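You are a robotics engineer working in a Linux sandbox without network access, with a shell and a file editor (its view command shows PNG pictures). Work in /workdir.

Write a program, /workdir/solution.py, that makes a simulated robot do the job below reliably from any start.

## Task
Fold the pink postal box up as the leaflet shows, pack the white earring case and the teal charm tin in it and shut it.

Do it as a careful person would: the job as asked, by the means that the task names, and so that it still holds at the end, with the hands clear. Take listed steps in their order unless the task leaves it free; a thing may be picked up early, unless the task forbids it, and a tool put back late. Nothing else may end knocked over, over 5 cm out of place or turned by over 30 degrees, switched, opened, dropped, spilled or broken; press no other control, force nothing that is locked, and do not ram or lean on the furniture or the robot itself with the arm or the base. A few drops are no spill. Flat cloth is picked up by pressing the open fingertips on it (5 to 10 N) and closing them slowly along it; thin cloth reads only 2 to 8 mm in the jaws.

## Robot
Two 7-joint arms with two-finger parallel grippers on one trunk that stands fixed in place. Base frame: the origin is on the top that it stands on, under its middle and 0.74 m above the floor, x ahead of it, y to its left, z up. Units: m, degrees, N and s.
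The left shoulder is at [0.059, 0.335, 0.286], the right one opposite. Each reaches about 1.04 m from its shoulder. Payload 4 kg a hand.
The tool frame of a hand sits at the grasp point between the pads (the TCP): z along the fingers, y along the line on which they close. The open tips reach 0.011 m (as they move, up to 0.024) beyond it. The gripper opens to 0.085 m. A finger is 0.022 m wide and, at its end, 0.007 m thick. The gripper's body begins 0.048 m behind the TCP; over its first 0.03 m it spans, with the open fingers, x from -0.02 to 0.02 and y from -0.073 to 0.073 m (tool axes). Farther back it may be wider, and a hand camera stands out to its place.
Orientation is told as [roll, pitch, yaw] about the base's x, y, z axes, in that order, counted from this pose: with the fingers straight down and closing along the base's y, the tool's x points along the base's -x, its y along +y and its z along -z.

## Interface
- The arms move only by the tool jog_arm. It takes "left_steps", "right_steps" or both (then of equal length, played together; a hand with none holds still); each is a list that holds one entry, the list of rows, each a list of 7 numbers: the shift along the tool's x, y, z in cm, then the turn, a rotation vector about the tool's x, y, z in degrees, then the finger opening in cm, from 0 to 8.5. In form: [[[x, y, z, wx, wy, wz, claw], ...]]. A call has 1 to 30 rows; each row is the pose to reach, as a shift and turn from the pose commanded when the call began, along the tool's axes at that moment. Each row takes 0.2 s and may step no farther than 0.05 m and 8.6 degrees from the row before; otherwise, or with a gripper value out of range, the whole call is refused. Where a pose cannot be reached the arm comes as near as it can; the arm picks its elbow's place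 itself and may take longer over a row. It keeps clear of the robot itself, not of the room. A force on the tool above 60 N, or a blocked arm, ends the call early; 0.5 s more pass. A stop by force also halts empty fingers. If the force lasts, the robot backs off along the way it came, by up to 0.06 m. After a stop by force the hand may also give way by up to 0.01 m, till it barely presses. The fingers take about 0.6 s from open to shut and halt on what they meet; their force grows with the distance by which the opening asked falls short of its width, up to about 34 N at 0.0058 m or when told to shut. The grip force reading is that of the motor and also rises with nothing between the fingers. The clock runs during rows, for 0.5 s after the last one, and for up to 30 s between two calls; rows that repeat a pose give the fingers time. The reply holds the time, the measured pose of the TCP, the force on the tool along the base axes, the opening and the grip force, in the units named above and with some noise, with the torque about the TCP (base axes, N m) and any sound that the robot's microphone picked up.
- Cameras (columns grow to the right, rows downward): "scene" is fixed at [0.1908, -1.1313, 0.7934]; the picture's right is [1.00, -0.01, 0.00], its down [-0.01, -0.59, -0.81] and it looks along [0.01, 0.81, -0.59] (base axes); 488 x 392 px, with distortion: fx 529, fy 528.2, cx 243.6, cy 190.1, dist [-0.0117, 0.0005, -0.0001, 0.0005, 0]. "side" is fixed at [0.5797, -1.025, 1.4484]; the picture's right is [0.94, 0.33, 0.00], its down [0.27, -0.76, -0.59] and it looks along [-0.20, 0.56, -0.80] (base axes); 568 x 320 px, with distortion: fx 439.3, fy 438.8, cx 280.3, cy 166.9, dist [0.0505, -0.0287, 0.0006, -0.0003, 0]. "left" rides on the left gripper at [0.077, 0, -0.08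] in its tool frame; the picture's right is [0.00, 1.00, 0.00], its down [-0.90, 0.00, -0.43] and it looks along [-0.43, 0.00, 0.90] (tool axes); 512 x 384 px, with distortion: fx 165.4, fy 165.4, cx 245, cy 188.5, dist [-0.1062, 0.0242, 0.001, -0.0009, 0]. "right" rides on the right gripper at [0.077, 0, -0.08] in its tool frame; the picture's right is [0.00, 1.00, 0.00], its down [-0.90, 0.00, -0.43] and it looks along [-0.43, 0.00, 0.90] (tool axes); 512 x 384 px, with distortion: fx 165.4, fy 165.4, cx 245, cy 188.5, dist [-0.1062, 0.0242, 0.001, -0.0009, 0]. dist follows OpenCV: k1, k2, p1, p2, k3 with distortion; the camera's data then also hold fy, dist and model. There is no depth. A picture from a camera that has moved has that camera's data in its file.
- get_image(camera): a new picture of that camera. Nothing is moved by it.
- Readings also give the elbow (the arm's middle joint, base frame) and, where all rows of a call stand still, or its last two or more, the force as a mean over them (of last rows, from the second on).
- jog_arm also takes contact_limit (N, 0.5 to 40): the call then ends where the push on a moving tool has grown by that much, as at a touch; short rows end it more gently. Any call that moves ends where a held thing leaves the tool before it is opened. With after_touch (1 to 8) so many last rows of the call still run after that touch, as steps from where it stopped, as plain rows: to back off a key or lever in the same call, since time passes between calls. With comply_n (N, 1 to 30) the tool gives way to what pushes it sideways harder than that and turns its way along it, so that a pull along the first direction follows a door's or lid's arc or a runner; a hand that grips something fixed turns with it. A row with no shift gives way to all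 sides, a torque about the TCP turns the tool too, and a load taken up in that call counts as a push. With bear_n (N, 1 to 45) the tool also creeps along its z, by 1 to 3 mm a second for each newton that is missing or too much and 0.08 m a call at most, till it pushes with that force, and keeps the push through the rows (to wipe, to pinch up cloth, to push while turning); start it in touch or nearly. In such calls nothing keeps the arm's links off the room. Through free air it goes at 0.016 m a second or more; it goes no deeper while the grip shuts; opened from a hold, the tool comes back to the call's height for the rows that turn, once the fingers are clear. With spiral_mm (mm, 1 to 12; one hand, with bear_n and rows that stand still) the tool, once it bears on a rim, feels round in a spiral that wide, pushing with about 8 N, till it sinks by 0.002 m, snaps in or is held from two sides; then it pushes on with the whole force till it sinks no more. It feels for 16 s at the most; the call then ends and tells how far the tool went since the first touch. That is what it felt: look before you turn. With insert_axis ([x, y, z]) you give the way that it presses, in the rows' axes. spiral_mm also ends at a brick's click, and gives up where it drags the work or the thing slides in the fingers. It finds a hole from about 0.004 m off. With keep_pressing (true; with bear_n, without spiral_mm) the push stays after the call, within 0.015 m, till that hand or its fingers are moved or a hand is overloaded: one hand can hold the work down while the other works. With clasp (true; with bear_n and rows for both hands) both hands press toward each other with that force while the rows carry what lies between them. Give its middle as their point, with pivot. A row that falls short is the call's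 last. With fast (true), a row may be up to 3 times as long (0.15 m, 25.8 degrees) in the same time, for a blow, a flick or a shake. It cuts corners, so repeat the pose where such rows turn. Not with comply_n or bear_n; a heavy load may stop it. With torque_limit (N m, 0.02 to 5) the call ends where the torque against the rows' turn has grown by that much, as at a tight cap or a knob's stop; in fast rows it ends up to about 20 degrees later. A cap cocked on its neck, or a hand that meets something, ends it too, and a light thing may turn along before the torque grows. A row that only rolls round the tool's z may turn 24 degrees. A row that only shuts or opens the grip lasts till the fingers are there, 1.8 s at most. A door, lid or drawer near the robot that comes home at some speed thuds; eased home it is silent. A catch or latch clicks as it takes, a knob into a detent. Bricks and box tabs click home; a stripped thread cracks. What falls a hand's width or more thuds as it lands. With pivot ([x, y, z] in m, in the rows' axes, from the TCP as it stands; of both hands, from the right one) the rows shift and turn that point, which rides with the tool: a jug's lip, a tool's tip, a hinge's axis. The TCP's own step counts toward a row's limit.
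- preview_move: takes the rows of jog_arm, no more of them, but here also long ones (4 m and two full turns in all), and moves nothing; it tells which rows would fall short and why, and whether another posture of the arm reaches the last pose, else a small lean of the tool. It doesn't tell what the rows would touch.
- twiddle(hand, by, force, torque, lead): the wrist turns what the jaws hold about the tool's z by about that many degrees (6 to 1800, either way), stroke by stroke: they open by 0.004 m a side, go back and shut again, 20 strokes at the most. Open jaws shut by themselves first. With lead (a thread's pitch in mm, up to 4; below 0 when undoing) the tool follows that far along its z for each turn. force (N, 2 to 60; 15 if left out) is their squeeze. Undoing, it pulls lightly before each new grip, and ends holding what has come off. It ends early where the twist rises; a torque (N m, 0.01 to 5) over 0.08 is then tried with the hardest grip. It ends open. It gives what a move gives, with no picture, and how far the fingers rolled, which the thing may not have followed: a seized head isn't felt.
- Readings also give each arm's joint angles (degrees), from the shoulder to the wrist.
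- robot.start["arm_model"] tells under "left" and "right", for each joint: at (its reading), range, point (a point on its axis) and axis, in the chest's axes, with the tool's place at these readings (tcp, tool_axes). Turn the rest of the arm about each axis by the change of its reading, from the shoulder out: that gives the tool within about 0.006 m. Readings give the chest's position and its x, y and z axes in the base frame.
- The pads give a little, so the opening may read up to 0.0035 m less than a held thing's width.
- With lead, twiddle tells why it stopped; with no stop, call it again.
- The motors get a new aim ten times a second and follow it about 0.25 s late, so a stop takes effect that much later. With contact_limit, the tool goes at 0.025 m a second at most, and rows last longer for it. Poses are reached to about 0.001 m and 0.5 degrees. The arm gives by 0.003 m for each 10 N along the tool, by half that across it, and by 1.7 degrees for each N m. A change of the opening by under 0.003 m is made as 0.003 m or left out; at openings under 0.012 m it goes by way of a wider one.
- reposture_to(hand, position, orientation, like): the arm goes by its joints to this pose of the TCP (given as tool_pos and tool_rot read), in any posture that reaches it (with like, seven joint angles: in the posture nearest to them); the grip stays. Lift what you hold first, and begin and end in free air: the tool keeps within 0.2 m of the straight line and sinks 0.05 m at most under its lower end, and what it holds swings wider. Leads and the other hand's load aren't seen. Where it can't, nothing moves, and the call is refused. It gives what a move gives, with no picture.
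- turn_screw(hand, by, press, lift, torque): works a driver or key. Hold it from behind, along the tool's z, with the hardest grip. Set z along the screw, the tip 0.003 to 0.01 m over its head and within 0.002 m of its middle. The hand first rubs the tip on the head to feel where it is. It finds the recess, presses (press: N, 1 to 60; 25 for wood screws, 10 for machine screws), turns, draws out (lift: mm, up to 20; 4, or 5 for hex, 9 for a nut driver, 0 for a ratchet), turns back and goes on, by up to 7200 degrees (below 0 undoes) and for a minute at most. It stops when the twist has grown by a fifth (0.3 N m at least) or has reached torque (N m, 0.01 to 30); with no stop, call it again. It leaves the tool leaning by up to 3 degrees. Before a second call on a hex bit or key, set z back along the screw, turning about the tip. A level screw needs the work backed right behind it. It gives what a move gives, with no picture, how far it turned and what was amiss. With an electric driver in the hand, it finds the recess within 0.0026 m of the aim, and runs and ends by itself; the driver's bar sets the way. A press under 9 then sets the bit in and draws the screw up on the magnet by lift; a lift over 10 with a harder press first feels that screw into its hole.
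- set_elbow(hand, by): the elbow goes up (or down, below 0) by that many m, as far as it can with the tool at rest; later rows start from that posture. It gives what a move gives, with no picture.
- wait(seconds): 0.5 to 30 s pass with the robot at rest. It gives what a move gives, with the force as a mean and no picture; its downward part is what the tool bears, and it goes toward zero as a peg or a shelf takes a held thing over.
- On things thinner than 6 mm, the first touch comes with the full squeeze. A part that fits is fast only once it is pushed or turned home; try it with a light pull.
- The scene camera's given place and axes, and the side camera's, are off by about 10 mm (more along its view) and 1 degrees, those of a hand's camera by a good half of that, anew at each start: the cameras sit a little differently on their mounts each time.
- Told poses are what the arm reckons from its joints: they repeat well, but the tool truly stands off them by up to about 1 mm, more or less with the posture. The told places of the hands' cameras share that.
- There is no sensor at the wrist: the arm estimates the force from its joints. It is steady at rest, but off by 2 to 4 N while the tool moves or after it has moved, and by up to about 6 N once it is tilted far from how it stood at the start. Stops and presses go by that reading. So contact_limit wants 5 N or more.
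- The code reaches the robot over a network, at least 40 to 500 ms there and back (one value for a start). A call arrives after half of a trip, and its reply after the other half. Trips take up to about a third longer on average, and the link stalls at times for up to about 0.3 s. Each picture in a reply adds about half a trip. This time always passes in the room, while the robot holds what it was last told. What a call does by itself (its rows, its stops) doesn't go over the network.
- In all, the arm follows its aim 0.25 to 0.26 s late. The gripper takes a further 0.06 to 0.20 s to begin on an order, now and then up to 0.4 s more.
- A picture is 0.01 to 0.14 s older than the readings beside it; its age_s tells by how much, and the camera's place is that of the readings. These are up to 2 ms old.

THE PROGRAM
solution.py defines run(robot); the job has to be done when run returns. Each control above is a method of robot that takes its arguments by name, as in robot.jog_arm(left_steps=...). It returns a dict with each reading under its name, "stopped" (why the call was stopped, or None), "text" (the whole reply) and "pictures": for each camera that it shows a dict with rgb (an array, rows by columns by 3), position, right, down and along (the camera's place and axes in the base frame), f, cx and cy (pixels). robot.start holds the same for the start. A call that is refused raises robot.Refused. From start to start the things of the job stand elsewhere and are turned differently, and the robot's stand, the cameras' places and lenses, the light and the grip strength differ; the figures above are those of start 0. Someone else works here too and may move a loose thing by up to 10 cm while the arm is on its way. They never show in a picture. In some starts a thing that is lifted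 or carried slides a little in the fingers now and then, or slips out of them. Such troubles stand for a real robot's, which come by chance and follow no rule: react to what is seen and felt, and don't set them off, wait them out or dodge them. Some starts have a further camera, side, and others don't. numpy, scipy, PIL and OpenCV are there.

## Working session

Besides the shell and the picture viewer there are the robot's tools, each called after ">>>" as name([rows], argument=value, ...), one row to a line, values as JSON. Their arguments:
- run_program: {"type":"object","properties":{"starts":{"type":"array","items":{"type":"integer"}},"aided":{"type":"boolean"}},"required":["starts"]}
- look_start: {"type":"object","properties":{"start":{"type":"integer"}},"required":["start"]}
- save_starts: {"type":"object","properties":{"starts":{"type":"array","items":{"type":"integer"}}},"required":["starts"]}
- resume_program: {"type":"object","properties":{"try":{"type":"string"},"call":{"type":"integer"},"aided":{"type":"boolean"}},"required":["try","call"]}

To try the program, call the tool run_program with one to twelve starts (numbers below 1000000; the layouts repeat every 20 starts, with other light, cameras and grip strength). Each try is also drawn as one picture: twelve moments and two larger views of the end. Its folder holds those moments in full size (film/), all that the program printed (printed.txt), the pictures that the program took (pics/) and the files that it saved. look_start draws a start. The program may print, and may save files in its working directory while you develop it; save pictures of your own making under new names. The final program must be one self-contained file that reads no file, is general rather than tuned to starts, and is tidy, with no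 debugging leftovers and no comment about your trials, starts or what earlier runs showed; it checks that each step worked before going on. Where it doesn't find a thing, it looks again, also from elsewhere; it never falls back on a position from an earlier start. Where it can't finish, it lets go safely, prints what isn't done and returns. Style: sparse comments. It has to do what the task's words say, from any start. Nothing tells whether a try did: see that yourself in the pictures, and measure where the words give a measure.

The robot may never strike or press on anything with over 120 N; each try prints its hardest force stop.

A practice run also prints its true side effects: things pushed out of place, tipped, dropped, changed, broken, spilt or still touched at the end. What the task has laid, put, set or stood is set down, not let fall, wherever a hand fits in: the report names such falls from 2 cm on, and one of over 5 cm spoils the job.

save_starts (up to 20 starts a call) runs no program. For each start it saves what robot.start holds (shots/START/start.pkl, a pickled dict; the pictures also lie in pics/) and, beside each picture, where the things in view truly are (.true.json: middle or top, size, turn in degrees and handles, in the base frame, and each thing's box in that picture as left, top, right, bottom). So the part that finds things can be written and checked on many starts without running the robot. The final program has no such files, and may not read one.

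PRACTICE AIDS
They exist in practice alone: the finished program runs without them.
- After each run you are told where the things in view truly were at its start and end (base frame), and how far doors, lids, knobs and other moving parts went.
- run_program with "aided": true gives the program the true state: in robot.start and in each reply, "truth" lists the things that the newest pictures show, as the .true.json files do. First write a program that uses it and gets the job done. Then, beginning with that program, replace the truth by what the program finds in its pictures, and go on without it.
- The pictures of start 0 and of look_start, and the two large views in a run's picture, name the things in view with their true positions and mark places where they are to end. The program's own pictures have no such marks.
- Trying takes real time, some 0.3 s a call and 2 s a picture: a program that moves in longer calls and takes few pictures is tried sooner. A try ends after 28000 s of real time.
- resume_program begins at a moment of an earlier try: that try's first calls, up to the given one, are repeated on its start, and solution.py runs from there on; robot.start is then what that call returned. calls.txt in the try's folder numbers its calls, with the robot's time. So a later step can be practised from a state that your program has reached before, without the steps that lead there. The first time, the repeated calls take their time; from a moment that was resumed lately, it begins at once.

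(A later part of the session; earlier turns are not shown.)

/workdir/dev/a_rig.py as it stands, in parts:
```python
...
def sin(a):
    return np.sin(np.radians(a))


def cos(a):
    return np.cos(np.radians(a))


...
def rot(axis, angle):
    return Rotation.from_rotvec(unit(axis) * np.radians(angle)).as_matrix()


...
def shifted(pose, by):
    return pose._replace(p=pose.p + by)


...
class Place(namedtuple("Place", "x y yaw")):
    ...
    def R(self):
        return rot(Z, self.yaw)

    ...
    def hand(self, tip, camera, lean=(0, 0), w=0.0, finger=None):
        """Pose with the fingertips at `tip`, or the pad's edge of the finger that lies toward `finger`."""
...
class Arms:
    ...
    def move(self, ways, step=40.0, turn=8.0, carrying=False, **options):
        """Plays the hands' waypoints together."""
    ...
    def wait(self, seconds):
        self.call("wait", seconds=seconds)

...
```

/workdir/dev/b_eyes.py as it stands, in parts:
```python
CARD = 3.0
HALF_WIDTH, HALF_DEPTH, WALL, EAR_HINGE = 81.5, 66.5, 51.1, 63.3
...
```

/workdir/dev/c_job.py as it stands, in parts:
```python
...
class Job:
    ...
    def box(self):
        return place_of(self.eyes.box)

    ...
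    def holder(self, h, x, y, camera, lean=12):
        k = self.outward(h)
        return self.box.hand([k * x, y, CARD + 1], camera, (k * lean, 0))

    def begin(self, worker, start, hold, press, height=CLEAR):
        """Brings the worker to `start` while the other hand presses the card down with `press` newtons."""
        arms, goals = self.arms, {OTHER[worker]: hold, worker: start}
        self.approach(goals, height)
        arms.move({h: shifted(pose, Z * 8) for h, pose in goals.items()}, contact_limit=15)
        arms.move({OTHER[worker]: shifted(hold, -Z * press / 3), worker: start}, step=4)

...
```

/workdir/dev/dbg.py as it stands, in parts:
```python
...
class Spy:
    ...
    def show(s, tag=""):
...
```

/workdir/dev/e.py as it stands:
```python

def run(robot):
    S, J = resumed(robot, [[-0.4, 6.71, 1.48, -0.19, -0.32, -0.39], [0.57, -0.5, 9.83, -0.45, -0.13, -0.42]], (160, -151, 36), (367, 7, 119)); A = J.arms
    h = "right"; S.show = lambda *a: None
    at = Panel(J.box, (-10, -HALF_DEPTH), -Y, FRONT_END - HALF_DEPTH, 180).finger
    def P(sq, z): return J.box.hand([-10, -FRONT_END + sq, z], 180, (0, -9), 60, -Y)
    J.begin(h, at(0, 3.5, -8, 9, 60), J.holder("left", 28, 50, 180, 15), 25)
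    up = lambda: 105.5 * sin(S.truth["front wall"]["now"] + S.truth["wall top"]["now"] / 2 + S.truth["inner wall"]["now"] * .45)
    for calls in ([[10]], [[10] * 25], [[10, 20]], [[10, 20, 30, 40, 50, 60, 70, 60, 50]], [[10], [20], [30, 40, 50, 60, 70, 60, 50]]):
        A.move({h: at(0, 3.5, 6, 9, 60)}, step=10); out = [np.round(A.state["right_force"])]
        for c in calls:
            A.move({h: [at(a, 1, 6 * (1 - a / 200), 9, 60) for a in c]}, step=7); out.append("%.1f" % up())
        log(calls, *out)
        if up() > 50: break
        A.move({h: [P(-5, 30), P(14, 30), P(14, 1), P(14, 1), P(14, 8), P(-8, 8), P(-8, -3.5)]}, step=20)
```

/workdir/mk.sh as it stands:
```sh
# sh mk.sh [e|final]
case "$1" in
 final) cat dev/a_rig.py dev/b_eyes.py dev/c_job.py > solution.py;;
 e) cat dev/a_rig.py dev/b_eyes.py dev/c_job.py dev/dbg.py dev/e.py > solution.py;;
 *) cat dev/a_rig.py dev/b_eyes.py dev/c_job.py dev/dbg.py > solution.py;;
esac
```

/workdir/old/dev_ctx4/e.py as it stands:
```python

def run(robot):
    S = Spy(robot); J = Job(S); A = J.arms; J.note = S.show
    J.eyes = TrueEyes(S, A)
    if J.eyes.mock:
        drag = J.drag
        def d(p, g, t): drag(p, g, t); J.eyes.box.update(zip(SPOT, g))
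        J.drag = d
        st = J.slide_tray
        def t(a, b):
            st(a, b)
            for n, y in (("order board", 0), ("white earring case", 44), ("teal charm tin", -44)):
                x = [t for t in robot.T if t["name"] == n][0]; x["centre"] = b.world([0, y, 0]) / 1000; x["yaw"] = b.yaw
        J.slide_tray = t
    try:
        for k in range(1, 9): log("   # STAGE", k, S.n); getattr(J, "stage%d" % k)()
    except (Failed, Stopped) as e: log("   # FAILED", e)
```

```bash
cd /workdir && cat dev/dbg.py res.py sm.py sm.sh && ls runs | tail -20
```

```text
import builtins, time, sys, pickle
_LOG = open("log.txt", "w"); _ELB = open("elbow.txt", "w")
np.set_printoptions(precision=1, suppress=True, linewidth=200)
def log(*a): builtins.print(*a, file=_LOG, flush=True)
def print(*a): log("   # PRINT", *a); builtins.print(*a)
def caller():
    f = sys._getframe(2); first = None
    while f:
        if isinstance(f.f_locals.get("self"), Job): return "%s+%d" % (f.f_code.co_name, f.f_lineno - f.f_code.co_firstlineno)
        f = f.f_back
    return ""
class Spy:
    def __init__(s, robot):
        s.r = robot; s.start = robot.start; s.Refused = robot.Refused; s.truth = {}; s.n = 0; s.t = 0; s.s = None; s.pics = []
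        s.mock = type(robot).__name__ == "Mock"
        if "left_tool_pos" not in s.start: s.start = robot.wait(seconds=0.5)
        s.take(s.start)
    def take(s, rep):
        if "left_tool_pos" in rep: s.s = rep; s.t = rep["t"]
        t = rep.get("truth")
        if t:
            for x in (t["things"] if isinstance(t, dict) else t): s.truth[x["name"].replace("pink postal box ", "")] = dict(x, t=s.t)
    def __getattr__(s, name):
        f = getattr(s.r, name)
        def g(**kw):
            t0 = s.t; rep = f(**kw); s.n += 1; s.take(rep); who = caller()
            if name != "get_image":
                builtins.print(s.n, name, who, "%.1f" % (s.t - t0), *("%.0f" % v for h in HANDS for v in [*(1000 * np.array(rep[h + "_elbow"])), *rep[h + "_joint angles"]]), file=_ELB, flush=True)
                if rep["left_elbow"][1] > .365: log("   #%d" % s.n, who, "ELBOW %.0f" % (1000 * rep["left_elbow"][1]))
                extra = [l for l in rep["text"].split("\n") if l and not l.startswith(("t:", "left_", "right_", "chest", "stops so far", "hardest press", "left joints allow", "right joints allow"))]
                if name != "set_elbow" and (extra or rep["stopped"]): log("   #%d" % s.n, who, str(extra)[:200])
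                if not who.startswith(("overhead", "approach")) and name != "set_elbow": s.show(who)
            else: s.pics.append((kw["camera"], rep["pictures"][kw["camera"]]))
            return rep
        return g
    last = {}
    def changed(s, n, v):
        if np.abs(s.last.get(n, 0) - v).max() < 1.5: return False
        s.last[n] = v; return True
    def show(s, tag=""):
        T = s.truth; out = ["#%d" % s.n, tag]
        for n in ("pink postal box", *THING.values()):
            if n in T:
                b = T[n]; v = np.r_[np.round(np.array(b["centre"]) * 1000), b["yaw"], b.get("tilt") or 0]
                if s.changed(n, v): out.append(n.split()[-1] + "(%d,%d,%d,%d,%d)" % tuple(v))
        out += ["%s=%.0f" % ("".join(w[0] for w in n.split()), x["now"]) for n, x in sorted(T.items()) if "now" in x and s.changed(n, x["now"])]
        out += ["F%.0f,%.0f,%.0f" % tuple(s.s[h + "_force"]) + (" w%.1f" % (1000 * s.s[h + "_gripper_width"])) * int(s.s[h + "_gripper_width"] > .002) for h in HANDS]
        for h in HANDS:
            q = np.array(s.s[h + "_joint angles"])
            if q[1] < 4 or q[5] < 8 or abs(q[[2, 4]]).max() > 80 or abs(q[6]) > 150: out.append("Q" + h[0] + ",".join("%.0f" % v for v in q))
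        log(*out)

NAMES = {"front": "front wall", "top": "wall top", "inner": "inner wall", "back": "back wall", "lid": "lid", "flap": "lid flap"}
for k, n in ((1, "right"), (-1, "left")):
    NAMES.update({("side", k): n + " side", ("wing", k): n + " lid wing", ("ear", k, 1): n + " back ear", ("ear", k, -1): n + " front ear"})
def true_state(T):
    b = T["pink postal box"]; st = {k: T.get(n, {}).get("now", 0.0) for k, n in NAMES.items()}
    tilt = b.get("tilt") or 0; tilt = tilt if tilt > 5 else 0
    if tilt: tilt = st["back"]
    c = 1000 * np.array(b["centre"]); yaw = b["yaw"]
    if not tilt and "back wall" in T and "front wall" in T:
        P = [(PARTS[k].outline[[0, -1]].mean(0), 1000 * np.array(T[NAMES[k]]["pivot"])) for k in PARTS if k != "floor" and k[0] not in ("ear", "wing") and NAMES[k] in T and T[NAMES[k]]["t"] == b["t"] and (PARTS[k].parent == "floor" or abs(st[PARTS[k].parent]) + abs(st.get(PARTS[PARTS[k].parent].parent, 0)) < 3)] + [(np.zeros(3), c)]
        a, w = (np.array([p[i][0] + 1j * p[i][1] for p in P]) for i in (0, 1)); r = ((w - w.mean()) * (a - a.mean()).conj()).sum(); r /= abs(r)
        o = w.mean() - r * a.mean(); c = np.array([o.real, o.imag, 0]); yaw = np.degrees(np.angle(r))
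    c = c - rot(Z, yaw) @ Y * 66.5 * (1 - cos(tilt))
    return dict(st, x=c[0], y=c[1], yaw=yaw, tipped=int(tilt > 0))
THING = {"tray": "order board", "earring case": "white earring case", "charm tin": "teal charm tin"}
def short(k): return k if isinstance(k, str) else k[0][0] + "".join("+" if i > 0 else "-" for i in k[1:])
def true_place(T, thing): b = T[THING[thing.name]]; return Place(1000 * b["centre"][0], 1000 * b["centre"][1], b["yaw"])
#END
_fit = fit
def fit(*a, **k):
    fit.last = _fit(*a, **k); return fit.last
_Eyes = Eyes
class Eyes(_Eyes):
    def take(s, hands=HANDS):
        S = s.arms.robot
        if S.mock: return []
        S.pics = []; V = super().take(hands)
        pickle.dump(dict(pics=S.pics, poses={h: tuple(s.arms.pose(h)) for h in HANDS}, truth=S.truth, box=s.box, mounts=s.mounts, locked=s.locked, things={k: tuple(v) for k, v in s.things.items()}), open("look%03d.pkl" % S.n, "wb"))
        return V
    def search(s):
        S = s.arms.robot
        if not S.mock: log("   search"); super().search()
        elif not s.things: s.box.update(true_state(S.truth))
    def follow(s, changed=(), guesses=({},), calibrate=False):
        S = s.arms.robot
        if S.mock:
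            for c in changed: s.box[c] = {"back": 40, "lid": 92}.get(c, 85)
            if "back" in changed: s.box["tipped"] = 1
            if "lid" in guesses[0]: s.box.update(guesses[0])
            if s.box["y"] < -50: s.box["tipped"] = 0
            if len(guesses) > 2 and "front" in changed: s.locked.update(LATCHED); s.box.update(LATCHED)
            return True
        ok = super().follow(changed, guesses, calibrate); B = s.box; out = ["#%d LOOK t=%.0f" % (S.n, S.t), "" if ok else "LOST", "a%.2f" % fit.last, "(%.0f,%.0f,%.0f)" % place_of(B)]
        if "pink postal box" in S.truth:
            T = true_state(S.truth)
            out += ["err %.1f,%.1f,%.1f" % (B["x"] - T["x"], B["y"] - T["y"], wrap(B["yaw"] - T["yaw"]))] + ["%s:%.0f/%.0f" % (short(k), B[k], T[k]) for k in NAMES if abs(B[k] - T[k]) > 6 or k in changed]
        else: out += ["%s:%.0f" % (short(k), B[k]) for k in changed]
        log(*out, *(s.mounts.values() if calibrate else ())); return ok
    def find(s, thing):
        S = s.arms.robot
        if S.mock: s.things[thing.name] = true_place(S.truth, thing); return True
        ok = super().find(thing); out = ["#%d FIND" % S.n, thing.name, "a%.2f" % fit.last, "(%.0f,%.0f,%.0f)" % s.things[thing.name] if ok else "none"]
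        if ok and THING[thing.name] in S.truth:
            d = np.subtract(s.things[thing.name], true_place(S.truth, thing)); out.append("err %.1f,%.1f,%.1f" % (d[0], d[1], wrap(d[2], thing.period) * (thing is not TIN)))
        log(*out); return ok
_Job = Job
class Job(_Job):
    def put(s, n, p, yaw):
        x = [t for t in s.arms.robot.r.T if t["name"] == n][0]; x["centre"] = p / 1000; x["yaw"] = yaw
    def slide_tray(s, b):
        super().slide_tray(b)
        if s.arms.robot.mock:
            for n, y in zip(THING.values(), (0, 44, -44)): s.put(n, b.world([0, y, 0]), b.yaw)
    def put_in(s, thing):
        super().put_in(thing)
        if s.arms.robot.mock: s.put(THING[thing.name], s.box.world([SLOTS[thing.name], 0, 0]), s.box.yaw)
_run = run
def run(robot): _run(Spy(robot))
def resumed(robot, mounts, box_home, tray_home):
    S = Spy(robot); J = Job(S); E = J.eyes
    for h, m in zip(HANDS, mounts): E.mounts[h][:] = m
    S.get_image(camera="scene"); S.get_image(camera="left"); S.get_image(camera="right")
    E.box.update(true_state(S.truth)); E.things = {t.name: true_place(S.truth, t) for t in (TRAY, CASE, TIN) if THING[t.name] in S.truth}
    E.things.setdefault("tray", TRAY_ASIDE)
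    if E.box["top"] > 70: E.box.update(LATCHED); E.locked.update(LATCHED)
    J.box_home, J.tray_home = Place(*box_home), Place(*tray_home)
    return S, J
def go_on(J, first):
    steps = "fold_sides lock_front fold_back fold_lid pack shut return_tray".split()
    for name in steps[steps.index(first):]: getattr(J, name)()
    print("DONE")
"""python3 res.py TRY STEP -> dev/e.py that resumes with that step"""
import sys,re,glob,pickle,numpy as np,os
d='runs/'+sys.argv[1]; L=open(d+'/log.txt').read(); m=pickle.load(open(sorted(glob.glob(d+'/look*.pkl'))[-1],'rb'))['mounts']
b=eval(re.search(r'LOOK.*?(\(.*?\))',L)[1]); t=list(eval(re.search(r'FIND tray.*?(\(.*?\))',L)[1])); f=np.degrees(np.arctan2(330-t[1],60-t[0]))%360; t[2]=round(f+(t[2]-f+90)%180-90)
open('dev/e.py','w').write(f'\ndef run(robot):\n    S, J = resumed(robot, {[m[h].round(2).tolist() for h in ("left","right")]}, {b}, {tuple(t)}); A = J.arms\n    go_on(J, "{sys.argv[2]}")\n')
os.system('sh mk.sh e')
"""python3 sm.py N : terse summary of the last N tries"""
import sys,glob,os,re,numpy as np
for d in sorted(glob.glob('runs/*'),key=lambda d:(d[5:8],os.path.getmtime(d)))[-int(sys.argv[1]):]:
    out=[]; errs=[]
    for l in open(d+'/log.txt'):
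        n=re.search(r'#(\d+)',l); n=n[1] if n else ''
        if ' LOOK' in l:
            a=float(re.search(r' a([\d.]+)',l)[1]); e=re.search(r'err (\S+)',l); e=eval(e[1]) if e else (0,0,0); errs.append(e)
            parts=re.findall(r'\S+:-?\d+(?:/-?\d+)?',l); parts=[p for p in parts if p not in ' '.join(out) and not(p[0]=='e' and p[:4] in ' '.join(out))]
            out.append(n+('LOST' if 'LOST' in l else '')+('a%.2f'%a if a<.75 else '')+(str(e) if max(map(abs,e))>3 else '')+(' '+' '.join(parts) if parts else re.search(r'\(.*?\)',l)[0]))
        elif ' FIND' in l:
            e=re.search(r'err (\S+)',l); e=eval(e[1]) if e else (0,0,0)
            out.append(n+re.search(r'(\w+) a\d',l)[1]+('?' if 'none' in l else '')+(str(e) if max(map(abs,e))>3.5 else ''))
        elif l.startswith('   #') and 'left the tool' not in l or 'PRINT' in l: out.append('<'+l.strip()[1:130]+'>')
    print('==',d,'mean err',np.mean(errs,0).round(1) if errs else ''); print(' | '.join(out))
# summary of the last N tries
for d in $(ls -dtr runs/* | tail -${1:-1}); do echo "== $d"; grep -E 'LOOK|FIND|^   ' $d/log.txt | grep -v "left the tool" | sed 's/ LOOK//; s/ FIND//; s/  */ /g' | cut -c1-${2:-130}; done
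044_start12
045_start5
045_start6
046_start5
047_start5
048_start13
048_start19
049_start19
052_start13
053_start13
054_start13
055_start108
055_start119
056_start119
057_start100
057_start108
057_start116
057_start137
058_start116
059_start116
```

```bash
cd /workdir && cat dev/e.py; for d in 057_start108 057_start100 057_start116 057_start137; do echo == $d; tail -3 runs/$d/printed.txt; done; cat runs/059_start116/log.txt | cut -c1-200; grep -E "roll_front|fold_up|begin" runs/057_start137/log.txt | sed -n '1,200p' | awk -F'[# ]' '$2>150' | cut -c1-200 | head -60
```

```text
def run(robot):
    S, J = resumed(robot, [[-0.4, 6.71, 1.48, -0.19, -0.32, -0.39], [0.57, -0.5, 9.83, -0.45, -0.13, -0.42]], (160, -151, 36), (367, 7, 119)); A = J.arms
    h = "right"; S.show = lambda *a: None
    at = Panel(J.box, (-10, -HALF_DEPTH), -Y, FRONT_END - HALF_DEPTH, 180).finger
    def P(sq, z): return J.box.hand([-10, -FRONT_END + sq, z], 180, (0, -9), 60, -Y)
    J.begin(h, at(0, 3.5, -8, 9, 60), J.holder("left", 28, 50, 180, 15), 25)
    up = lambda: 105.5 * sin(S.truth["front wall"]["now"] + S.truth["wall top"]["now"] / 2 + S.truth["inner wall"]["now"] * .45)
    for calls in ([[10]], [[10] * 25], [[10, 20]], [[10, 20, 30, 40, 50, 60, 70, 60, 50]], [[10], [20], [30, 40, 50, 60, 70, 60, 50]]):
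        A.move({h: at(0, 3.5, 6, 9, 60)}, step=10); out = [np.round(A.state["right_force"])]
        for c in calls:
            A.move({h: [at(a, 1, 6 * (1 - a / 200), 9, 60) for a in c]}, step=7); out.append("%.1f" % up())
        log(calls, *out)
        if up() > 50: break
        A.move({h: [P(-5, 30), P(14, 30), P(14, 1), P(14, 1), P(14, 8), P(-8, 8), P(-8, -3.5)]}, step=20)
== 057_start108
Interrupted: the earring case is no longer where it was
Interrupted: the earring case is no longer where it was
Gave up, as it did not work in 10 attempts. Not done: pack the case and the tin; shut the lid; put the tray back and check the lid.
== 057_start100
Gave up, as it did not work in 5 attempts. Not done: fold the back ears and the back wall; fold the lid's wings and flap; pack the case and the tin; shut the lid; put the tray back and check the lid.
== 057_start116
Interrupted: the tray's rim is not between the fingers
Gave up, as it did not work in 5 attempts. Not done: fold and lock the front wall; fold the back ears and the back wall; fold the lid's wings and flap; pack the case and the tin; shut the lid; put the tray back and check the lid.
== 057_start137
Gave up, as the box was not found. Not done: fold and lock the front wall; fold the back ears and the back wall; fold the lid's wings and flap; pack the case and the tin; shut the lid; put the tray back and check the lid.
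[[10]] [ 6. -2.  3.] 17.4
[[10, 10, 10, 10, 10, 10, 10, 10, 10, 10, 10, 10, 10, 10, 10, 10, 10, 10, 10, 10, 10, 10, 10, 10, 10]] [ 6. -2.  4.] 16.8
[[10, 20]] [ 6. -2.  4.] 33.4
[[10, 20, 30, 40, 50, 60, 70, 60, 50]] [ 5. -2.  5.] 0.4
[[10], [20], [30, 40, 50, 60, 70, 60, 50]] [ 5. -0.  3.] 16.7 33.3 0.9
#158 begin+4 F2,1,-0 F1,-2,2 w60.1 Ql37,34,-20,138,-43,-3,79
#159 begin+5 F0,4,27 F0,-1,3 w60.1 Ql35,36,-24,138,-48,-7,84
#160 fold_up+9 F0,4,27 F16,0,-7 w62.9 Ql35,36,-24,138,-49,-7,84
#161 fold_up+10 F0,4,27 F0,0,0 w60.1 Ql35,36,-24,138,-48,-7,84
#162 fold_up+11 F0,4,27 F1,-2,0 w40.0 Ql35,36,-24,138,-48,-7,84
#163 fold_up+12 F0,4,27 F1,-3,1 w30.1 Ql35,36,-24,138,-48,-7,84
#164 fold_up+13 F0,4,27 F1,-3,1 w30.1 Ql35,36,-24,138,-48,-7,84
#165 fold_up+14 F0,4,27 F1,-2,2 w40.0 Ql35,36,-24,138,-48,-7,84
#166 fold_up+16 F0,4,27 F1,-3,-1 w40.0 Ql35,36,-24,138,-48,-7,84
#167 fold_up+17 F2,-1,-0 F2,-1,0 w40.0
#192 begin+4 F3,-1,-0 F-0,-2,1 w59.5 Ql36,34,-18,136,-30,-0,68
#193 begin+5 F1,5,24 F0,-2,-0 w59.5 Ql36,35,-18,136,-29,-3,68
#194 fold_up+9 F-0,4,24 F10,-0,1 w61.7 Ql36,35,-18,136,-29,-2,68
#195 fold_up+10 fw=46 iw=5 wt=5 F-1,4,24 F0,-2,0 w60.1 Ql36,35,-19,136,-29,-3,68
#196 fold_up+11 fw=20 iw=1 wt=0 F-1,4,24 F3,-1,2 w40.0 Ql36,35,-19,136,-29,-3,68
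#197 fold_up+12 fw=91 iw=5 lfe=91 ls=80 rfe=91 wt=6 F-1,4,24 F3,-2,0 w30.4 Ql36,35,-19,136,-29,-3,68
#198 fold_up+13 F-1,4,24 F2,-2,1 w30.1 Ql36,35,-19,136,-29,-3,68
#199 fold_up+14 fw=42 iw=1 lfe=83 rfe=84 wt=1 F-1,2,24 F0,-2,2 w40.0 Ql35,35,-19,136,-29,-3,68
#200 fold_up+16 fw=41 F-0,2,24 F-1,-1,0 w40.0 Ql35,35,-19,136,-29,-3,68
#201 fold_up+17 F2,-1,0 F1,-1,1 w40.0
#223 begin+4 F1,0,-0 F2,-2,2 Ql38,33,-19,138,-28,-3,65
#224 begin+5 F-1,4,24 F1,-2,2 Ql37,35,-20,138,-28,-5,65
#225 roll_front+13 fw=91 iw=6 lfe=91 rfe=91 rs=79 wt=8 F-1,4,24 F4,-3,0 Ql37,35,-20,138,-28,-5,65
#226 roll_front+14 fw=88 iw=86 lfe=89 ls=86 rfe=89 rs=86 wt=60 F-0,4,24 F-1,1,5 w26.7 Ql37,35,-20,138,-28,-5,65
#227 roll_front+15 iw=96 wt=54 F-0,4,24 F-1,0,3 w34.1 Ql37,35,-20,138,-28,-5,65
#228 roll_front+17 iw=104 wt=52 F-0,4,24 F-1,1,2 w28.5 Ql37,35,-20,138,-28,-5,65
#229 roll_front+17 fw=89 iw=111 F-0,3,24 F1,-1,1 w21.7 Ql37,35,-20,138,-28,-5,65
#230 roll_front+17 iw=120 wt=54 F-1,3,24 F4,-2,-1 w13.6 Ql37,35,-20,138,-28,-5,65
#231 roll_front+17 iw=122 wt=58 F-1,2,24 F4,-1,1 w9.3 Ql37,35,-20,138,-28,-5,65
#232 roll_front+17 F-1,2,24 F0,-2,1 w9.3 Ql37,35,-20,138,-28,-5,65
#233 roll_front+22 fw=52 iw=68 lfe=83 ls=82 rfe=84 rs=81 wt=31 F-0,2,24 F0,-0,0 w30.4 Ql37,35,-20,138,-28,-5,65
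#234 roll_front+24 fw=47 wt=34 F0,2,24 F4,-7,4 w12.4 Ql37,35,-20,138,-28,-5,65
#235 roll_front+25 fw=37 iw=74 wt=44 F0,2,24 F7,-7,10 w12.7 Ql37,35,-20,138,-28,-5,65
#236 roll_front+26 box(233,1,3,91,0) fw=27 iw=46 wt=23 F1,1,-2 F0,-0,-2 w3.1
```

```bash
cd /workdir && python3 res.py 057_start137 lock_front && python3 - <<'E'
s=open('dev/e.py').read()
s=s[:s.index('    go_on')]+'''    h = "right"; box = J.box; x = -10
    A.aim[h] = A.aim[h]._replace(w=0); S.show("start")
    A.move({h: [box.hand([x, -EAR_HINGE, z], 180, w=16) for z in (5, 5, 5, 17)]})
    A.move({h: [box.hand([x, -EAR_HINGE, 17], 180)] * 3})
    A.move({h: box.hand([x, -EAR_HINGE, 11], 180)}, step=3)
    A.move({h: box.hand([x, -EAR_HINGE, 5], 180)}, step=3)
    A.move({h: [box.hand([x, -EAR_HINGE, z], 180, w=30) for z in (9, 9, 9, 70)]}, step=20)
    A.move({h: [box.hand([0, -EAR_HINGE, 62], 180)] * 3})
    A.move({h: box.hand([0, -EAR_HINGE, 49], 180)}, step=4)
'''
open('dev/e.py','w').write(s)
E
sh mk.sh e
```

```text
(no output)
```

>>> resume_program(try="057_start137", call=232, aided=true)

```text
start 137: the program ran to its end; ended at 490 s after 10 calls; force stops 0; side effects: pb board was pushed out of place; pb box is still touched; pb box inner is still touched; picture: runs/060_start137/film.png
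truly, at the start (base frame, m): pink postal box middle [0.266, -0.162, 0.002], turned 101.0 degrees; white earring case middle [0.297, 0.185, 0.017], turned 3.0 degrees; pink postal box inside top [0.264, -0.162, 0.003], turned 101.0 degrees; teal charm tin middle [0.301, 0.097, 0.017], turned 3.0 degrees; pink postal box left front ear middle [0.377, -0.249, 0.002], turned to -0.0 degrees (shut 90.0, open 0.0); pink postal box left side middle [0.286, -0.267, 0.002], turned to -0.0 degrees (shut 90.0, open 0.0); pink postal box inner wall middle [0.413, -0.133, 0.002], turned to -0.0 degrees (shut 90.0, open 0.0); pink postal box wall top middle [0.385, -0.139, 0.002], turned to -0.0 degrees (shut 90.0, open 0.0); pink postal box front wall middle [0.357, -0.144, 0.002], turned to -0.0 degrees (shut 90.0, open 0.0); order board middle [0.299, 0.14, 0.006], turned 3.0 degrees; pink postal box right front ear middle [0.336, -0.039, 0.002], turned to -0.0 degrees (shut 90.0, open 0.0); pink postal box left back ear middle [0.196, -0.285, 0.002], turned to 0.0 degrees (shut 90.0, open 0.0); pink postal box right side middle [0.245, -0.057, 0.002], turned to -0.0 degrees (shut 90.0, open 0.0); pink postal box back wall middle [0.175, -0.18, 0.002], turned to -0.0 degrees (shut 90.0, open 0.0); pink postal box left lid wing middle [0.105, -0.291, 0.002], turned to 0.0 degrees (shut 90.0, open 0.0)
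truly, at the end (base frame, m): pink postal box middle [0.282, -0.002, 0.001], turned 91.0 degrees; white earring case middle [0.333, 0.24, 0.017], turned -90.0 degrees; pink postal box inside top [0.28, -0.003, 0.003], turned 91.0 degrees; teal charm tin middle [0.245, 0.24, 0.017], turned -90.0 degrees; pink postal box inner wall middle [0.362, -0.001, 0.049], turned to 86.9 degrees (shut 90.0, open 0.0); pink postal box wall top middle [0.386, 0.0, 0.04], turned to 37.4 degrees (shut 90.0, open 0.0); pink postal box back wall middle [0.19, -0.004, 0.002], turned to 0.3 degrees (shut 90.0, open 0.0); pink postal box front wall middle [0.367, -0.001, 0.019], turned to 43.5 degrees (shut 90.0, open 0.0); pink postal box right back ear middle [0.189, 0.077, 0.027], turned to -0.3 degrees (shut 90.0, open 0.0); pink postal box right side middle [0.28, 0.079, 0.027], turned to 90.0 degrees (shut 90.0, open 0.0); pink postal box left front ear middle [0.347, -0.053, 0.027], turned to 88.5 degrees (shut 90.0, open 0.0); pink postal box right front ear middle [0.344, 0.051, 0.027], turned to 90.0 degrees (shut 90.0, open 0.0); pink postal box left side middle [0.284, -0.084, 0.027], turned to 90.4 degrees (shut 90.0, open 0.0); pink postal box left back ear middle [0.192, -0.086, 0.027], turned to -0.2 degrees (shut 90.0, open 0.0); pink postal box lid middle [0.103, -0.006, 0.002], turned to -0.2 degrees (shut 90.0, open 0.0); pink postal box right lid wing middle [0.098, 0.09, 0.002], turned to 0.1 degrees (shut 90.0, open 0.0)
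truly, parts that move: pink postal box left front ear turns from 90 (shut) to 0 (open) degrees: -0 at the start, -10.9 to 144 on the way, 88.5 at the end; pink postal box left side turns from 90 (shut) to 0 (open) degrees: -0 at the start, -0 to 139.9 on the way, 90.4 at the end; pink postal box inner wall turns from 90 (shut) to 0 (open) degrees: -0 at the start, -0.3 to 121.6 on the way, 86.9 at the end; pink postal box wall top turns from 90 (shut) to 0 (open) degrees: -0 at the start, -0 to 59.8 on the way, 37.4 at the end; pink postal box front wall turns from 90 (shut) to 0 (open) degrees: -0 at the start, -0 to 90.7 on the way, 43.5 at the end; pink postal box right front ear turns from 90 (shut) to 0 (open) degrees: -0 at the start, -9.4 to 145.3 on the way, 90 at the end; pink postal box left back ear turns from 90 (shut) to 0 (open) degrees: 0 at the start, -10.9 to 0.2 on the way, -0.2 at the end; pink postal box right side turns from 90 (shut) to 0 (open) degrees: -0 at the start, -0 to 139.1 on the way, 90 at the end
```

```bash
cd /workdir && cat $(ls -dt runs/* | head -1)/log.txt | cut -c1-200
```

```text
#3 start box(281,-3,1,91,0) case(333,240,17,-90,0) tin(245,240,17,-90,0) fw=90 iw=120 lfe=90 ls=88 rfe=90 rs=88 wt=59 F-1,2,24 F0,-2,1 w9.3 Ql37,35,-20,138,-28,-5,65
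#4  wt=51 F-0,2,24 F-2,1,-2 w16.7 Ql37,35,-20,138,-28,-5,65
#5  wt=58 F-0,2,24 F0,-1,-0 w9.3 Ql37,35,-20,138,-28,-5,65
#6  F-0,3,24 F0,-4,9 w9.3 Ql37,35,-20,138,-28,-5,65
#7  F-0,2,24 F-3,-7,24 w9.3 Ql37,35,-20,138,-28,-5,65
#8  fw=52 iw=71 lfe=83 ls=82 rfe=84 rs=81 wt=33 F0,2,24 F1,-0,1 w30.1 Ql37,35,-20,138,-28,-5,65
#9  fw=44 iw=78 wt=36 F0,2,24 F0,-1,2 Ql37,35,-20,138,-28,-5,65
#10  iw=87 lfe=89 ls=90 rfe=90 rs=90 F0,2,23 F0,-2,11 Ql37,35,-20,138,-28,-5,65
```

```bash
cd /workdir && python3 res.py 057_start137 lock_front && python3 - <<'E'
s=open('dev/e.py').read()
s=s[:s.index('    go_on')]+'''    h = "right"; box = J.box; x = -10; arms = A
    def roll(angle, lean, wall=88):
        top = np.array([x, -HALF_DEPTH - WALL * cos(wall), CARD / 2 + WALL * sin(wall)])
        gap = np.interp(angle, (-30, 30, 90), (14, 6, 2))
        r = np.interp(angle, (-30, 20, 150), (32, 16, 36))
        tip = top + rot(X, -0.45 * angle) @ [0, 0, 6.8] + rot(X, -angle) @ [0, -gap, r]
        w = (tip[1] + 70) / cos(lean)
        return box.hand(tip, 180, (0, -lean), w if angle > 60 else 0, Y)
    first = roll(-62, 34, 28)
    J.begin(h, shifted(first, -30 * box.R[:, 1]), J.holder("left", 28, 50, 180, 15), 25, 115)
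    arms.move({h: [first, roll(-40, 38, 48), roll(-15, 42, 68), roll(5, 42, 82), roll(25, 42)]}, step=10)
    for at in zip(range(45, 151, 15), (42, 40, 37, 34, 30, 24, 17, 9)):
        arms.move({h: roll(*at)}, step=6)
'''
open('dev/e.py','w').write(s)
E
sh mk.sh e; grep -hE "roll_front\+1[345]" runs/05[57]_*/log.txt runs/04[578]*/log.txt | sed 's/ Q.*//' | cut -c1-150
```

```text
#180 roll_front+13 fw=91 iw=6 lfe=92 rfe=92 rs=79 wt=8 F-1,2,23 F6,3,-2
   #181 roll_front+14 ['stopped in row 15 (right hand): the held thing left the tool; the commanded pose is now the measured one']
#181 roll_front+14 iw=39 lfe=90 ls=90 rs=90 wt=97 F-0,0,2 F2,1,3 w27.3
#182 roll_front+14 iw=44 rfe=90 F-2,4,27 F-2,-1,6 w26.7
#183 roll_front+15 iw=54 F-2,4,27 F-2,1,3 w33.9
#230 roll_front+13 fw=91 iw=6 lfe=91 rfe=91 wt=7 F0,3,26 F4,-0,-1
   #231 roll_front+14 ['stopped in row 15 (right hand): the held thing left the tool; the commanded pose is now the measured one']
#231 roll_front+14 iw=43 lfe=90 ls=90 rfe=90 rs=90 wt=97 F3,1,2 F0,-0,2 w26.8
#232 roll_front+14 iw=46 F3,4,27 F-1,1,2 w27.2
#233 roll_front+15 fw=89 iw=56 F3,3,27 F-2,1,0 w34.4
#217 roll_front+13 fw=91 iw=6 lfe=92 rfe=92 wt=7 F-6,6,27 F5,-2,-1
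   #218 roll_front+14 ['stopped in row 15 (right hand): the held thing left the tool; the commanded pose is now the measured one']
#218 roll_front+14 iw=46 lfe=90 ls=90 rfe=90 rs=90 wt=97 F-4,3,3 F-1,-1,2 w24.8
#219 roll_front+14 iw=49 F-5,8,28 F-3,-2,4 w24.8
#220 roll_front+15 iw=56 F-5,7,28 F-2,-0,1 w34.0
#225 roll_front+13 fw=91 iw=6 lfe=91 rfe=91 rs=79 wt=8 F-1,4,24 F4,-3,0
#226 roll_front+14 fw=88 iw=86 lfe=89 ls=86 rfe=89 rs=86 wt=60 F-0,4,24 F-1,1,5 w26.7
#227 roll_front+15 iw=96 wt=54 F-0,4,24 F-1,0,3 w34.1
#287 roll_front+13 F-1,3,27 F4,-2,1
#288 roll_front+14 F-1,2,27 F2,-1,-0 w26.4
#289 roll_front+15 F-1,2,27 F2,-1,0 w34.5
#316 roll_front+13 F1,6,32 F5,-1,-0
#317 roll_front+14 F1,6,31 F2,-2,-0 w26.4
#318 roll_front+15 F1,6,32 F2,-1,1 w34.5
#356 roll_front+13 F-2,2,23 F4,0,1
#357 roll_front+14 F-2,2,23 F1,-2,0 w26.1
#358 roll_front+15 F-2,2,23 F1,-2,1 w33.9
#384 roll_front+13 F-1,4,27 F5,-1,1
#385 roll_front+14 F-0,3,27 F2,-3,-1 w26.4
#386 roll_front+15 F-0,3,27 F3,-2,0 w34.5
```

>>> resume_program(try="060_start137", call=219, aided=true)

```text
start 137: the program crashed; ended at 476 s after 17 calls; force stops 1, the hardest at 68 N; side effects: pb board was pushed out of place; pb box is still touched; pb box inner is still touched; picture: runs/061_start137/film.png
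truly, at the start (base frame, m): pink postal box middle [0.266, -0.162, 0.002], turned 101.0 degrees; white earring case middle [0.297, 0.185, 0.017], turned 3.0 degrees; pink postal box inside top [0.264, -0.162, 0.003], turned 101.0 degrees; teal charm tin middle [0.301, 0.097, 0.017], turned 3.0 degrees; pink postal box left front ear middle [0.377, -0.249, 0.002], turned to -0.0 degrees (shut 90.0, open 0.0); pink postal box left side middle [0.286, -0.267, 0.002], turned to -0.0 degrees (shut 90.0, open 0.0); pink postal box inner wall middle [0.413, -0.133, 0.002], turned to -0.0 degrees (shut 90.0, open 0.0); pink postal box wall top middle [0.385, -0.139, 0.002], turned to -0.0 degrees (shut 90.0, open 0.0); pink postal box front wall middle [0.357, -0.144, 0.002], turned to -0.0 degrees (shut 90.0, open 0.0); order board middle [0.299, 0.14, 0.006], turned 3.0 degrees; pink postal box right front ear middle [0.336, -0.039, 0.002], turned to -0.0 degrees (shut 90.0, open 0.0); pink postal box left back ear middle [0.196, -0.285, 0.002], turned to 0.0 degrees (shut 90.0, open 0.0); pink postal box right side middle [0.245, -0.057, 0.002], turned to -0.0 degrees (shut 90.0, open 0.0); pink postal box back wall middle [0.175, -0.18, 0.002], turned to -0.0 degrees (shut 90.0, open 0.0); pink postal box left lid wing middle [0.105, -0.291, 0.002], turned to 0.0 degrees (shut 90.0, open 0.0)
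truly, at the end (base frame, m): pink postal box middle [0.281, -0.002, 0.002], turned 91.0 degrees; white earring case middle [0.333, 0.24, 0.017], turned -90.0 degrees; pink postal box inside top [0.279, -0.002, 0.003], turned 91.0 degrees; teal charm tin middle [0.245, 0.24, 0.017], turned -90.0 degrees; pink postal box wall top middle [0.341, -0.002, 0.054], turned to 55.6 degrees (shut 90.0, open 0.0); pink postal box inner wall middle [0.313, -0.002, 0.06], turned to 21.5 degrees (shut 90.0, open 0.0); pink postal box front wall middle [0.346, -0.002, 0.027], turned to 94.4 degrees (shut 90.0, open 0.0); pink postal box back wall middle [0.189, -0.004, 0.002], turned to 0.1 degrees (shut 90.0, open 0.0); pink postal box right back ear middle [0.188, 0.083, 0.027], turned to -0.3 degrees (shut 90.0, open 0.0); pink postal box left front ear middle [0.33, -0.063, 0.031], turned to 120.3 degrees (shut 90.0, open 0.0); pink postal box right side middle [0.28, 0.084, 0.027], turned to 79.4 degrees (shut 90.0, open 0.0); pink postal box right front ear middle [0.329, 0.06, 0.031], turned to 120.2 degrees (shut 90.0, open 0.0); pink postal box left side middle [0.282, -0.089, 0.027], turned to 79.4 degrees (shut 90.0, open 0.0); pink postal box left back ear middle [0.19, -0.09, 0.027], turned to -0.2 degrees (shut 90.0, open 0.0); pink postal box lid middle [0.102, -0.005, 0.002], turned to -0.2 degrees (shut 90.0, open 0.0); pink postal box right lid wing middle [0.097, 0.091, 0.002], turned to 0.1 degrees (shut 90.0, open 0.0)
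truly, parts that move: pink postal box left front ear turns from 90 (shut) to 0 (open) degrees: -0 at the start, -10.9 to 144 on the way, 120.3 at the end; pink postal box left side turns from 90 (shut) to 0 (open) degrees: -0 at the start, -0 to 139.9 on the way, 79.4 at the end; pink postal box inner wall turns from 90 (shut) to 0 (open) degrees: -0 at the start, -0.3 to 24.2 on the way, 21.5 at the end; pink postal box wall top turns from 90 (shut) to 0 (open) degrees: -0 at the start, -0 to 56.3 on the way, 55.6 at the end; pink postal box front wall turns from 90 (shut) to 0 (open) degrees: -0 at the start, -0 to 96.2 on the way, 94.4 at the end; pink postal box right front ear turns from 90 (shut) to 0 (open) degrees: -0 at the start, -9.4 to 145.3 on the way, 120.2 at the end; pink postal box left back ear turns from 90 (shut) to 0 (open) degrees: 0 at the start, -10.9 to 0.2 on the way, -0.2 at the end; pink postal box right side turns from 90 (shut) to 0 (open) degrees: -0 at the start, -0 to 139.1 on the way, 79.4 at the end
Traceback (most recent call last):
  File "solution.py", line 1278, in run
    arms.move({h: roll(*at)}, step=6)
    ~~~~~~~~~^^^^^^^^^^^^^^^^^^^^^^^^
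  File "solution.py", line 206, in move
    raise Stopped(stop)
<run_path>.Stopped: stopped in row 1 (right hand): the force on the tool passed its limit at 68 N (the readings are from after the stop); the commanded pose is now the measured one
```

```bash
cd /workdir && cat $(ls -dt runs/* | head -1)/log.txt | sed 's/ Q.*//' | cut -c1-200
```

```text
#7 begin+4 box(281,-2,2,91,0) board(288,240,6,-90,0) case(333,240,17,-90,0) tin(245,240,17,-90,0) fw=41 lfe=83 ls=80 rfe=84 rs=80 F2,0,-1 F2,-2,2
#8 begin+5 F-1,2,24 F2,-2,2
#9  fw=91 iw=3 lfe=91 rfe=91 wt=5 F-1,2,24 F4,-2,1
#10  fw=94 iw=8 lfe=109 rfe=109 wt=11 F-2,2,24 F7,-4,0
#11  fw=96 iw=12 lfe=122 ls=78 rfe=126 rs=78 wt=16 F-2,2,24 F6,-3,2
#12  lfe=116 ls=73 wt=32 F-2,2,24 F2,-3,8 w36.9
#13  ls=75 rfe=121 rs=77 wt=51 F-2,2,24 F4,-3,9 w40.9
#14  iw=14 lfe=121 ls=77 rfe=122 wt=56 F-2,2,24 F3,-6,18 w41.8
#15  iw=16 lfe=122 rfe=124 F-2,2,24 F3,-5,29 w42.5
#16  iw=24 ls=79 rs=79 wt=54 F-2,2,24 F-2,-10,46 w40.3
   #17  ['stopped in row 1 (right hand): the force on the tool passed its limit at 68 N (the readings are from after the stop); the commanded pose is now the measured one']
#17  iw=22 lfe=120 rfe=120 wt=56 F2,-0,3 F3,-1,2 w32.9
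```

```bash
cd /workdir && python3 res.py 057_start137 lock_front && python3 - <<'E'
s=open('dev/e.py').read()
s=s[:s.index('    go_on')]+'''    h = "right"; box = J.box; x = -10; arms = A
    def roll(angle, lean, wall=88):
        top = np.array([x, -HALF_DEPTH - WALL * cos(wall), CARD / 2 + WALL * sin(wall)])
        gap = np.interp(angle, (-30, 30, 90), (14, 6, 2))
        tip = top + rot(X, -0.62 * angle) @ [0, 0, 6.8] + rot(X, -angle) @ [0, -gap, 32]
        w = (tip[1] + 70) / cos(lean)
        return box.hand(tip, 180, (0, -lean), w if w > 18 else 0, Y)
    first = roll(-62, 34, 28)
    J.begin(h, shifted(first, -30 * box.R[:, 1]), J.holder("left", 28, 50, 180, 15), 25, 115)
    arms.move({h: [first, roll(-40, 38, 48), roll(-15, 42, 68), roll(5, 42, 82), roll(25, 42)]}, step=10)
    way = [roll(*at) for at in zip(range(45, 151, 15), (42, 40, 37, 34, 30, 24, 17, 9))]
    for p in way[:4]: arms.move({h: p}, step=6)
    arms.wait(3)
    arms.move({h: way[2::-1] + [roll(25, 42)]}, step=10)
    for p in way: arms.move({h: p}, step=6)
'''
open('dev/e.py','w').write(s)
E
sh mk.sh e
```

```text
(no output)
```

>>> resume_program(try="060_start137", call=219, aided=true)

```text
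start 137: the program ran to its end; ended at 489 s after 24 calls; force stops 0; side effects: pb board was pushed out of place; pb box is still touched; pb box inner is still touched; picture: runs/062_start137/film.png
truly, at the start (base frame, m): pink postal box middle [0.266, -0.162, 0.002], turned 101.0 degrees; white earring case middle [0.297, 0.185, 0.017], turned 3.0 degrees; pink postal box inside top [0.264, -0.162, 0.003], turned 101.0 degrees; teal charm tin middle [0.301, 0.097, 0.017], turned 3.0 degrees; pink postal box left front ear middle [0.377, -0.249, 0.002], turned to -0.0 degrees (shut 90.0, open 0.0); pink postal box left side middle [0.286, -0.267, 0.002], turned to -0.0 degrees (shut 90.0, open 0.0); pink postal box inner wall middle [0.413, -0.133, 0.002], turned to -0.0 degrees (shut 90.0, open 0.0); pink postal box wall top middle [0.385, -0.139, 0.002], turned to -0.0 degrees (shut 90.0, open 0.0); pink postal box front wall middle [0.357, -0.144, 0.002], turned to -0.0 degrees (shut 90.0, open 0.0); order board middle [0.299, 0.14, 0.006], turned 3.0 degrees; pink postal box right front ear middle [0.336, -0.039, 0.002], turned to -0.0 degrees (shut 90.0, open 0.0); pink postal box left back ear middle [0.196, -0.285, 0.002], turned to 0.0 degrees (shut 90.0, open 0.0); pink postal box right side middle [0.245, -0.057, 0.002], turned to -0.0 degrees (shut 90.0, open 0.0); pink postal box back wall middle [0.175, -0.18, 0.002], turned to -0.0 degrees (shut 90.0, open 0.0); pink postal box left lid wing middle [0.105, -0.291, 0.002], turned to 0.0 degrees (shut 90.0, open 0.0)
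truly, at the end (base frame, m): pink postal box middle [0.281, -0.003, 0.001], turned 91.0 degrees; white earring case middle [0.333, 0.24, 0.017], turned -90.0 degrees; pink postal box inside top [0.28, -0.003, 0.003], turned 91.0 degrees; teal charm tin middle [0.245, 0.24, 0.017], turned -90.0 degrees; pink postal box wall top middle [0.346, -0.001, 0.052], turned to 97.2 degrees (shut 90.0, open 0.0); pink postal box inner wall middle [0.328, -0.002, 0.031], turned to 48.9 degrees (shut 90.0, open 0.0); pink postal box front wall middle [0.349, -0.001, 0.027], turned to 88.5 degrees (shut 90.0, open 0.0); pink postal box left front ear middle [0.346, -0.054, 0.027], turned to 89.5 degrees (shut 90.0, open 0.0); pink postal box back wall middle [0.189, -0.004, 0.001], turned to 0.2 degrees (shut 90.0, open 0.0); pink postal box right back ear middle [0.188, 0.078, 0.027], turned to -0.3 degrees (shut 90.0, open 0.0); pink postal box right front ear middle [0.344, 0.051, 0.027], turned to 89.5 degrees (shut 90.0, open 0.0); pink postal box right side middle [0.28, 0.079, 0.027], turned to 90.0 degrees (shut 90.0, open 0.0); pink postal box left side middle [0.283, -0.084, 0.027], turned to 90.0 degrees (shut 90.0, open 0.0); pink postal box left back ear middle [0.191, -0.086, 0.027], turned to -0.2 degrees (shut 90.0, open 0.0); pink postal box lid middle [0.102, -0.006, 0.002], turned to -0.2 degrees (shut 90.0, open 0.0); pink postal box right lid wing middle [0.098, 0.09, 0.002], turned to 0.1 degrees (shut 90.0, open 0.0)
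truly, parts that move: pink postal box left front ear turns from 90 (shut) to 0 (open) degrees: -0 at the start, -0 to 109 on the way, 89.5 at the end; pink postal box left side turns from 90 (shut) to 0 (open) degrees: -0 at the start, -0 to 90 on the way, 90 at the end; pink postal box inner wall turns from 90 (shut) to 0 (open) degrees: -0 at the start, -0 to 48.9 on the way, 48.9 at the end; pink postal box wall top turns from 90 (shut) to 0 (open) degrees: -0 at the start, -0 to 97.2 on the way, 97.2 at the end; pink postal box front wall turns from 90 (shut) to 0 (open) degrees: -0 at the start, -0 to 93.7 on the way, 88.5 at the end; pink postal box right front ear turns from 90 (shut) to 0 (open) degrees: -0 at the start, -0 to 109.6 on the way, 89.5 at the end; pink postal box left back ear turns from 90 (shut) to 0 (open) degrees: 0 at the start, -0.2 to 0 on the way, -0.2 at the end; pink postal box right side turns from 90 (shut) to 0 (open) degrees: -0 at the start, -0 to 90 on the way, 90 at the end
```

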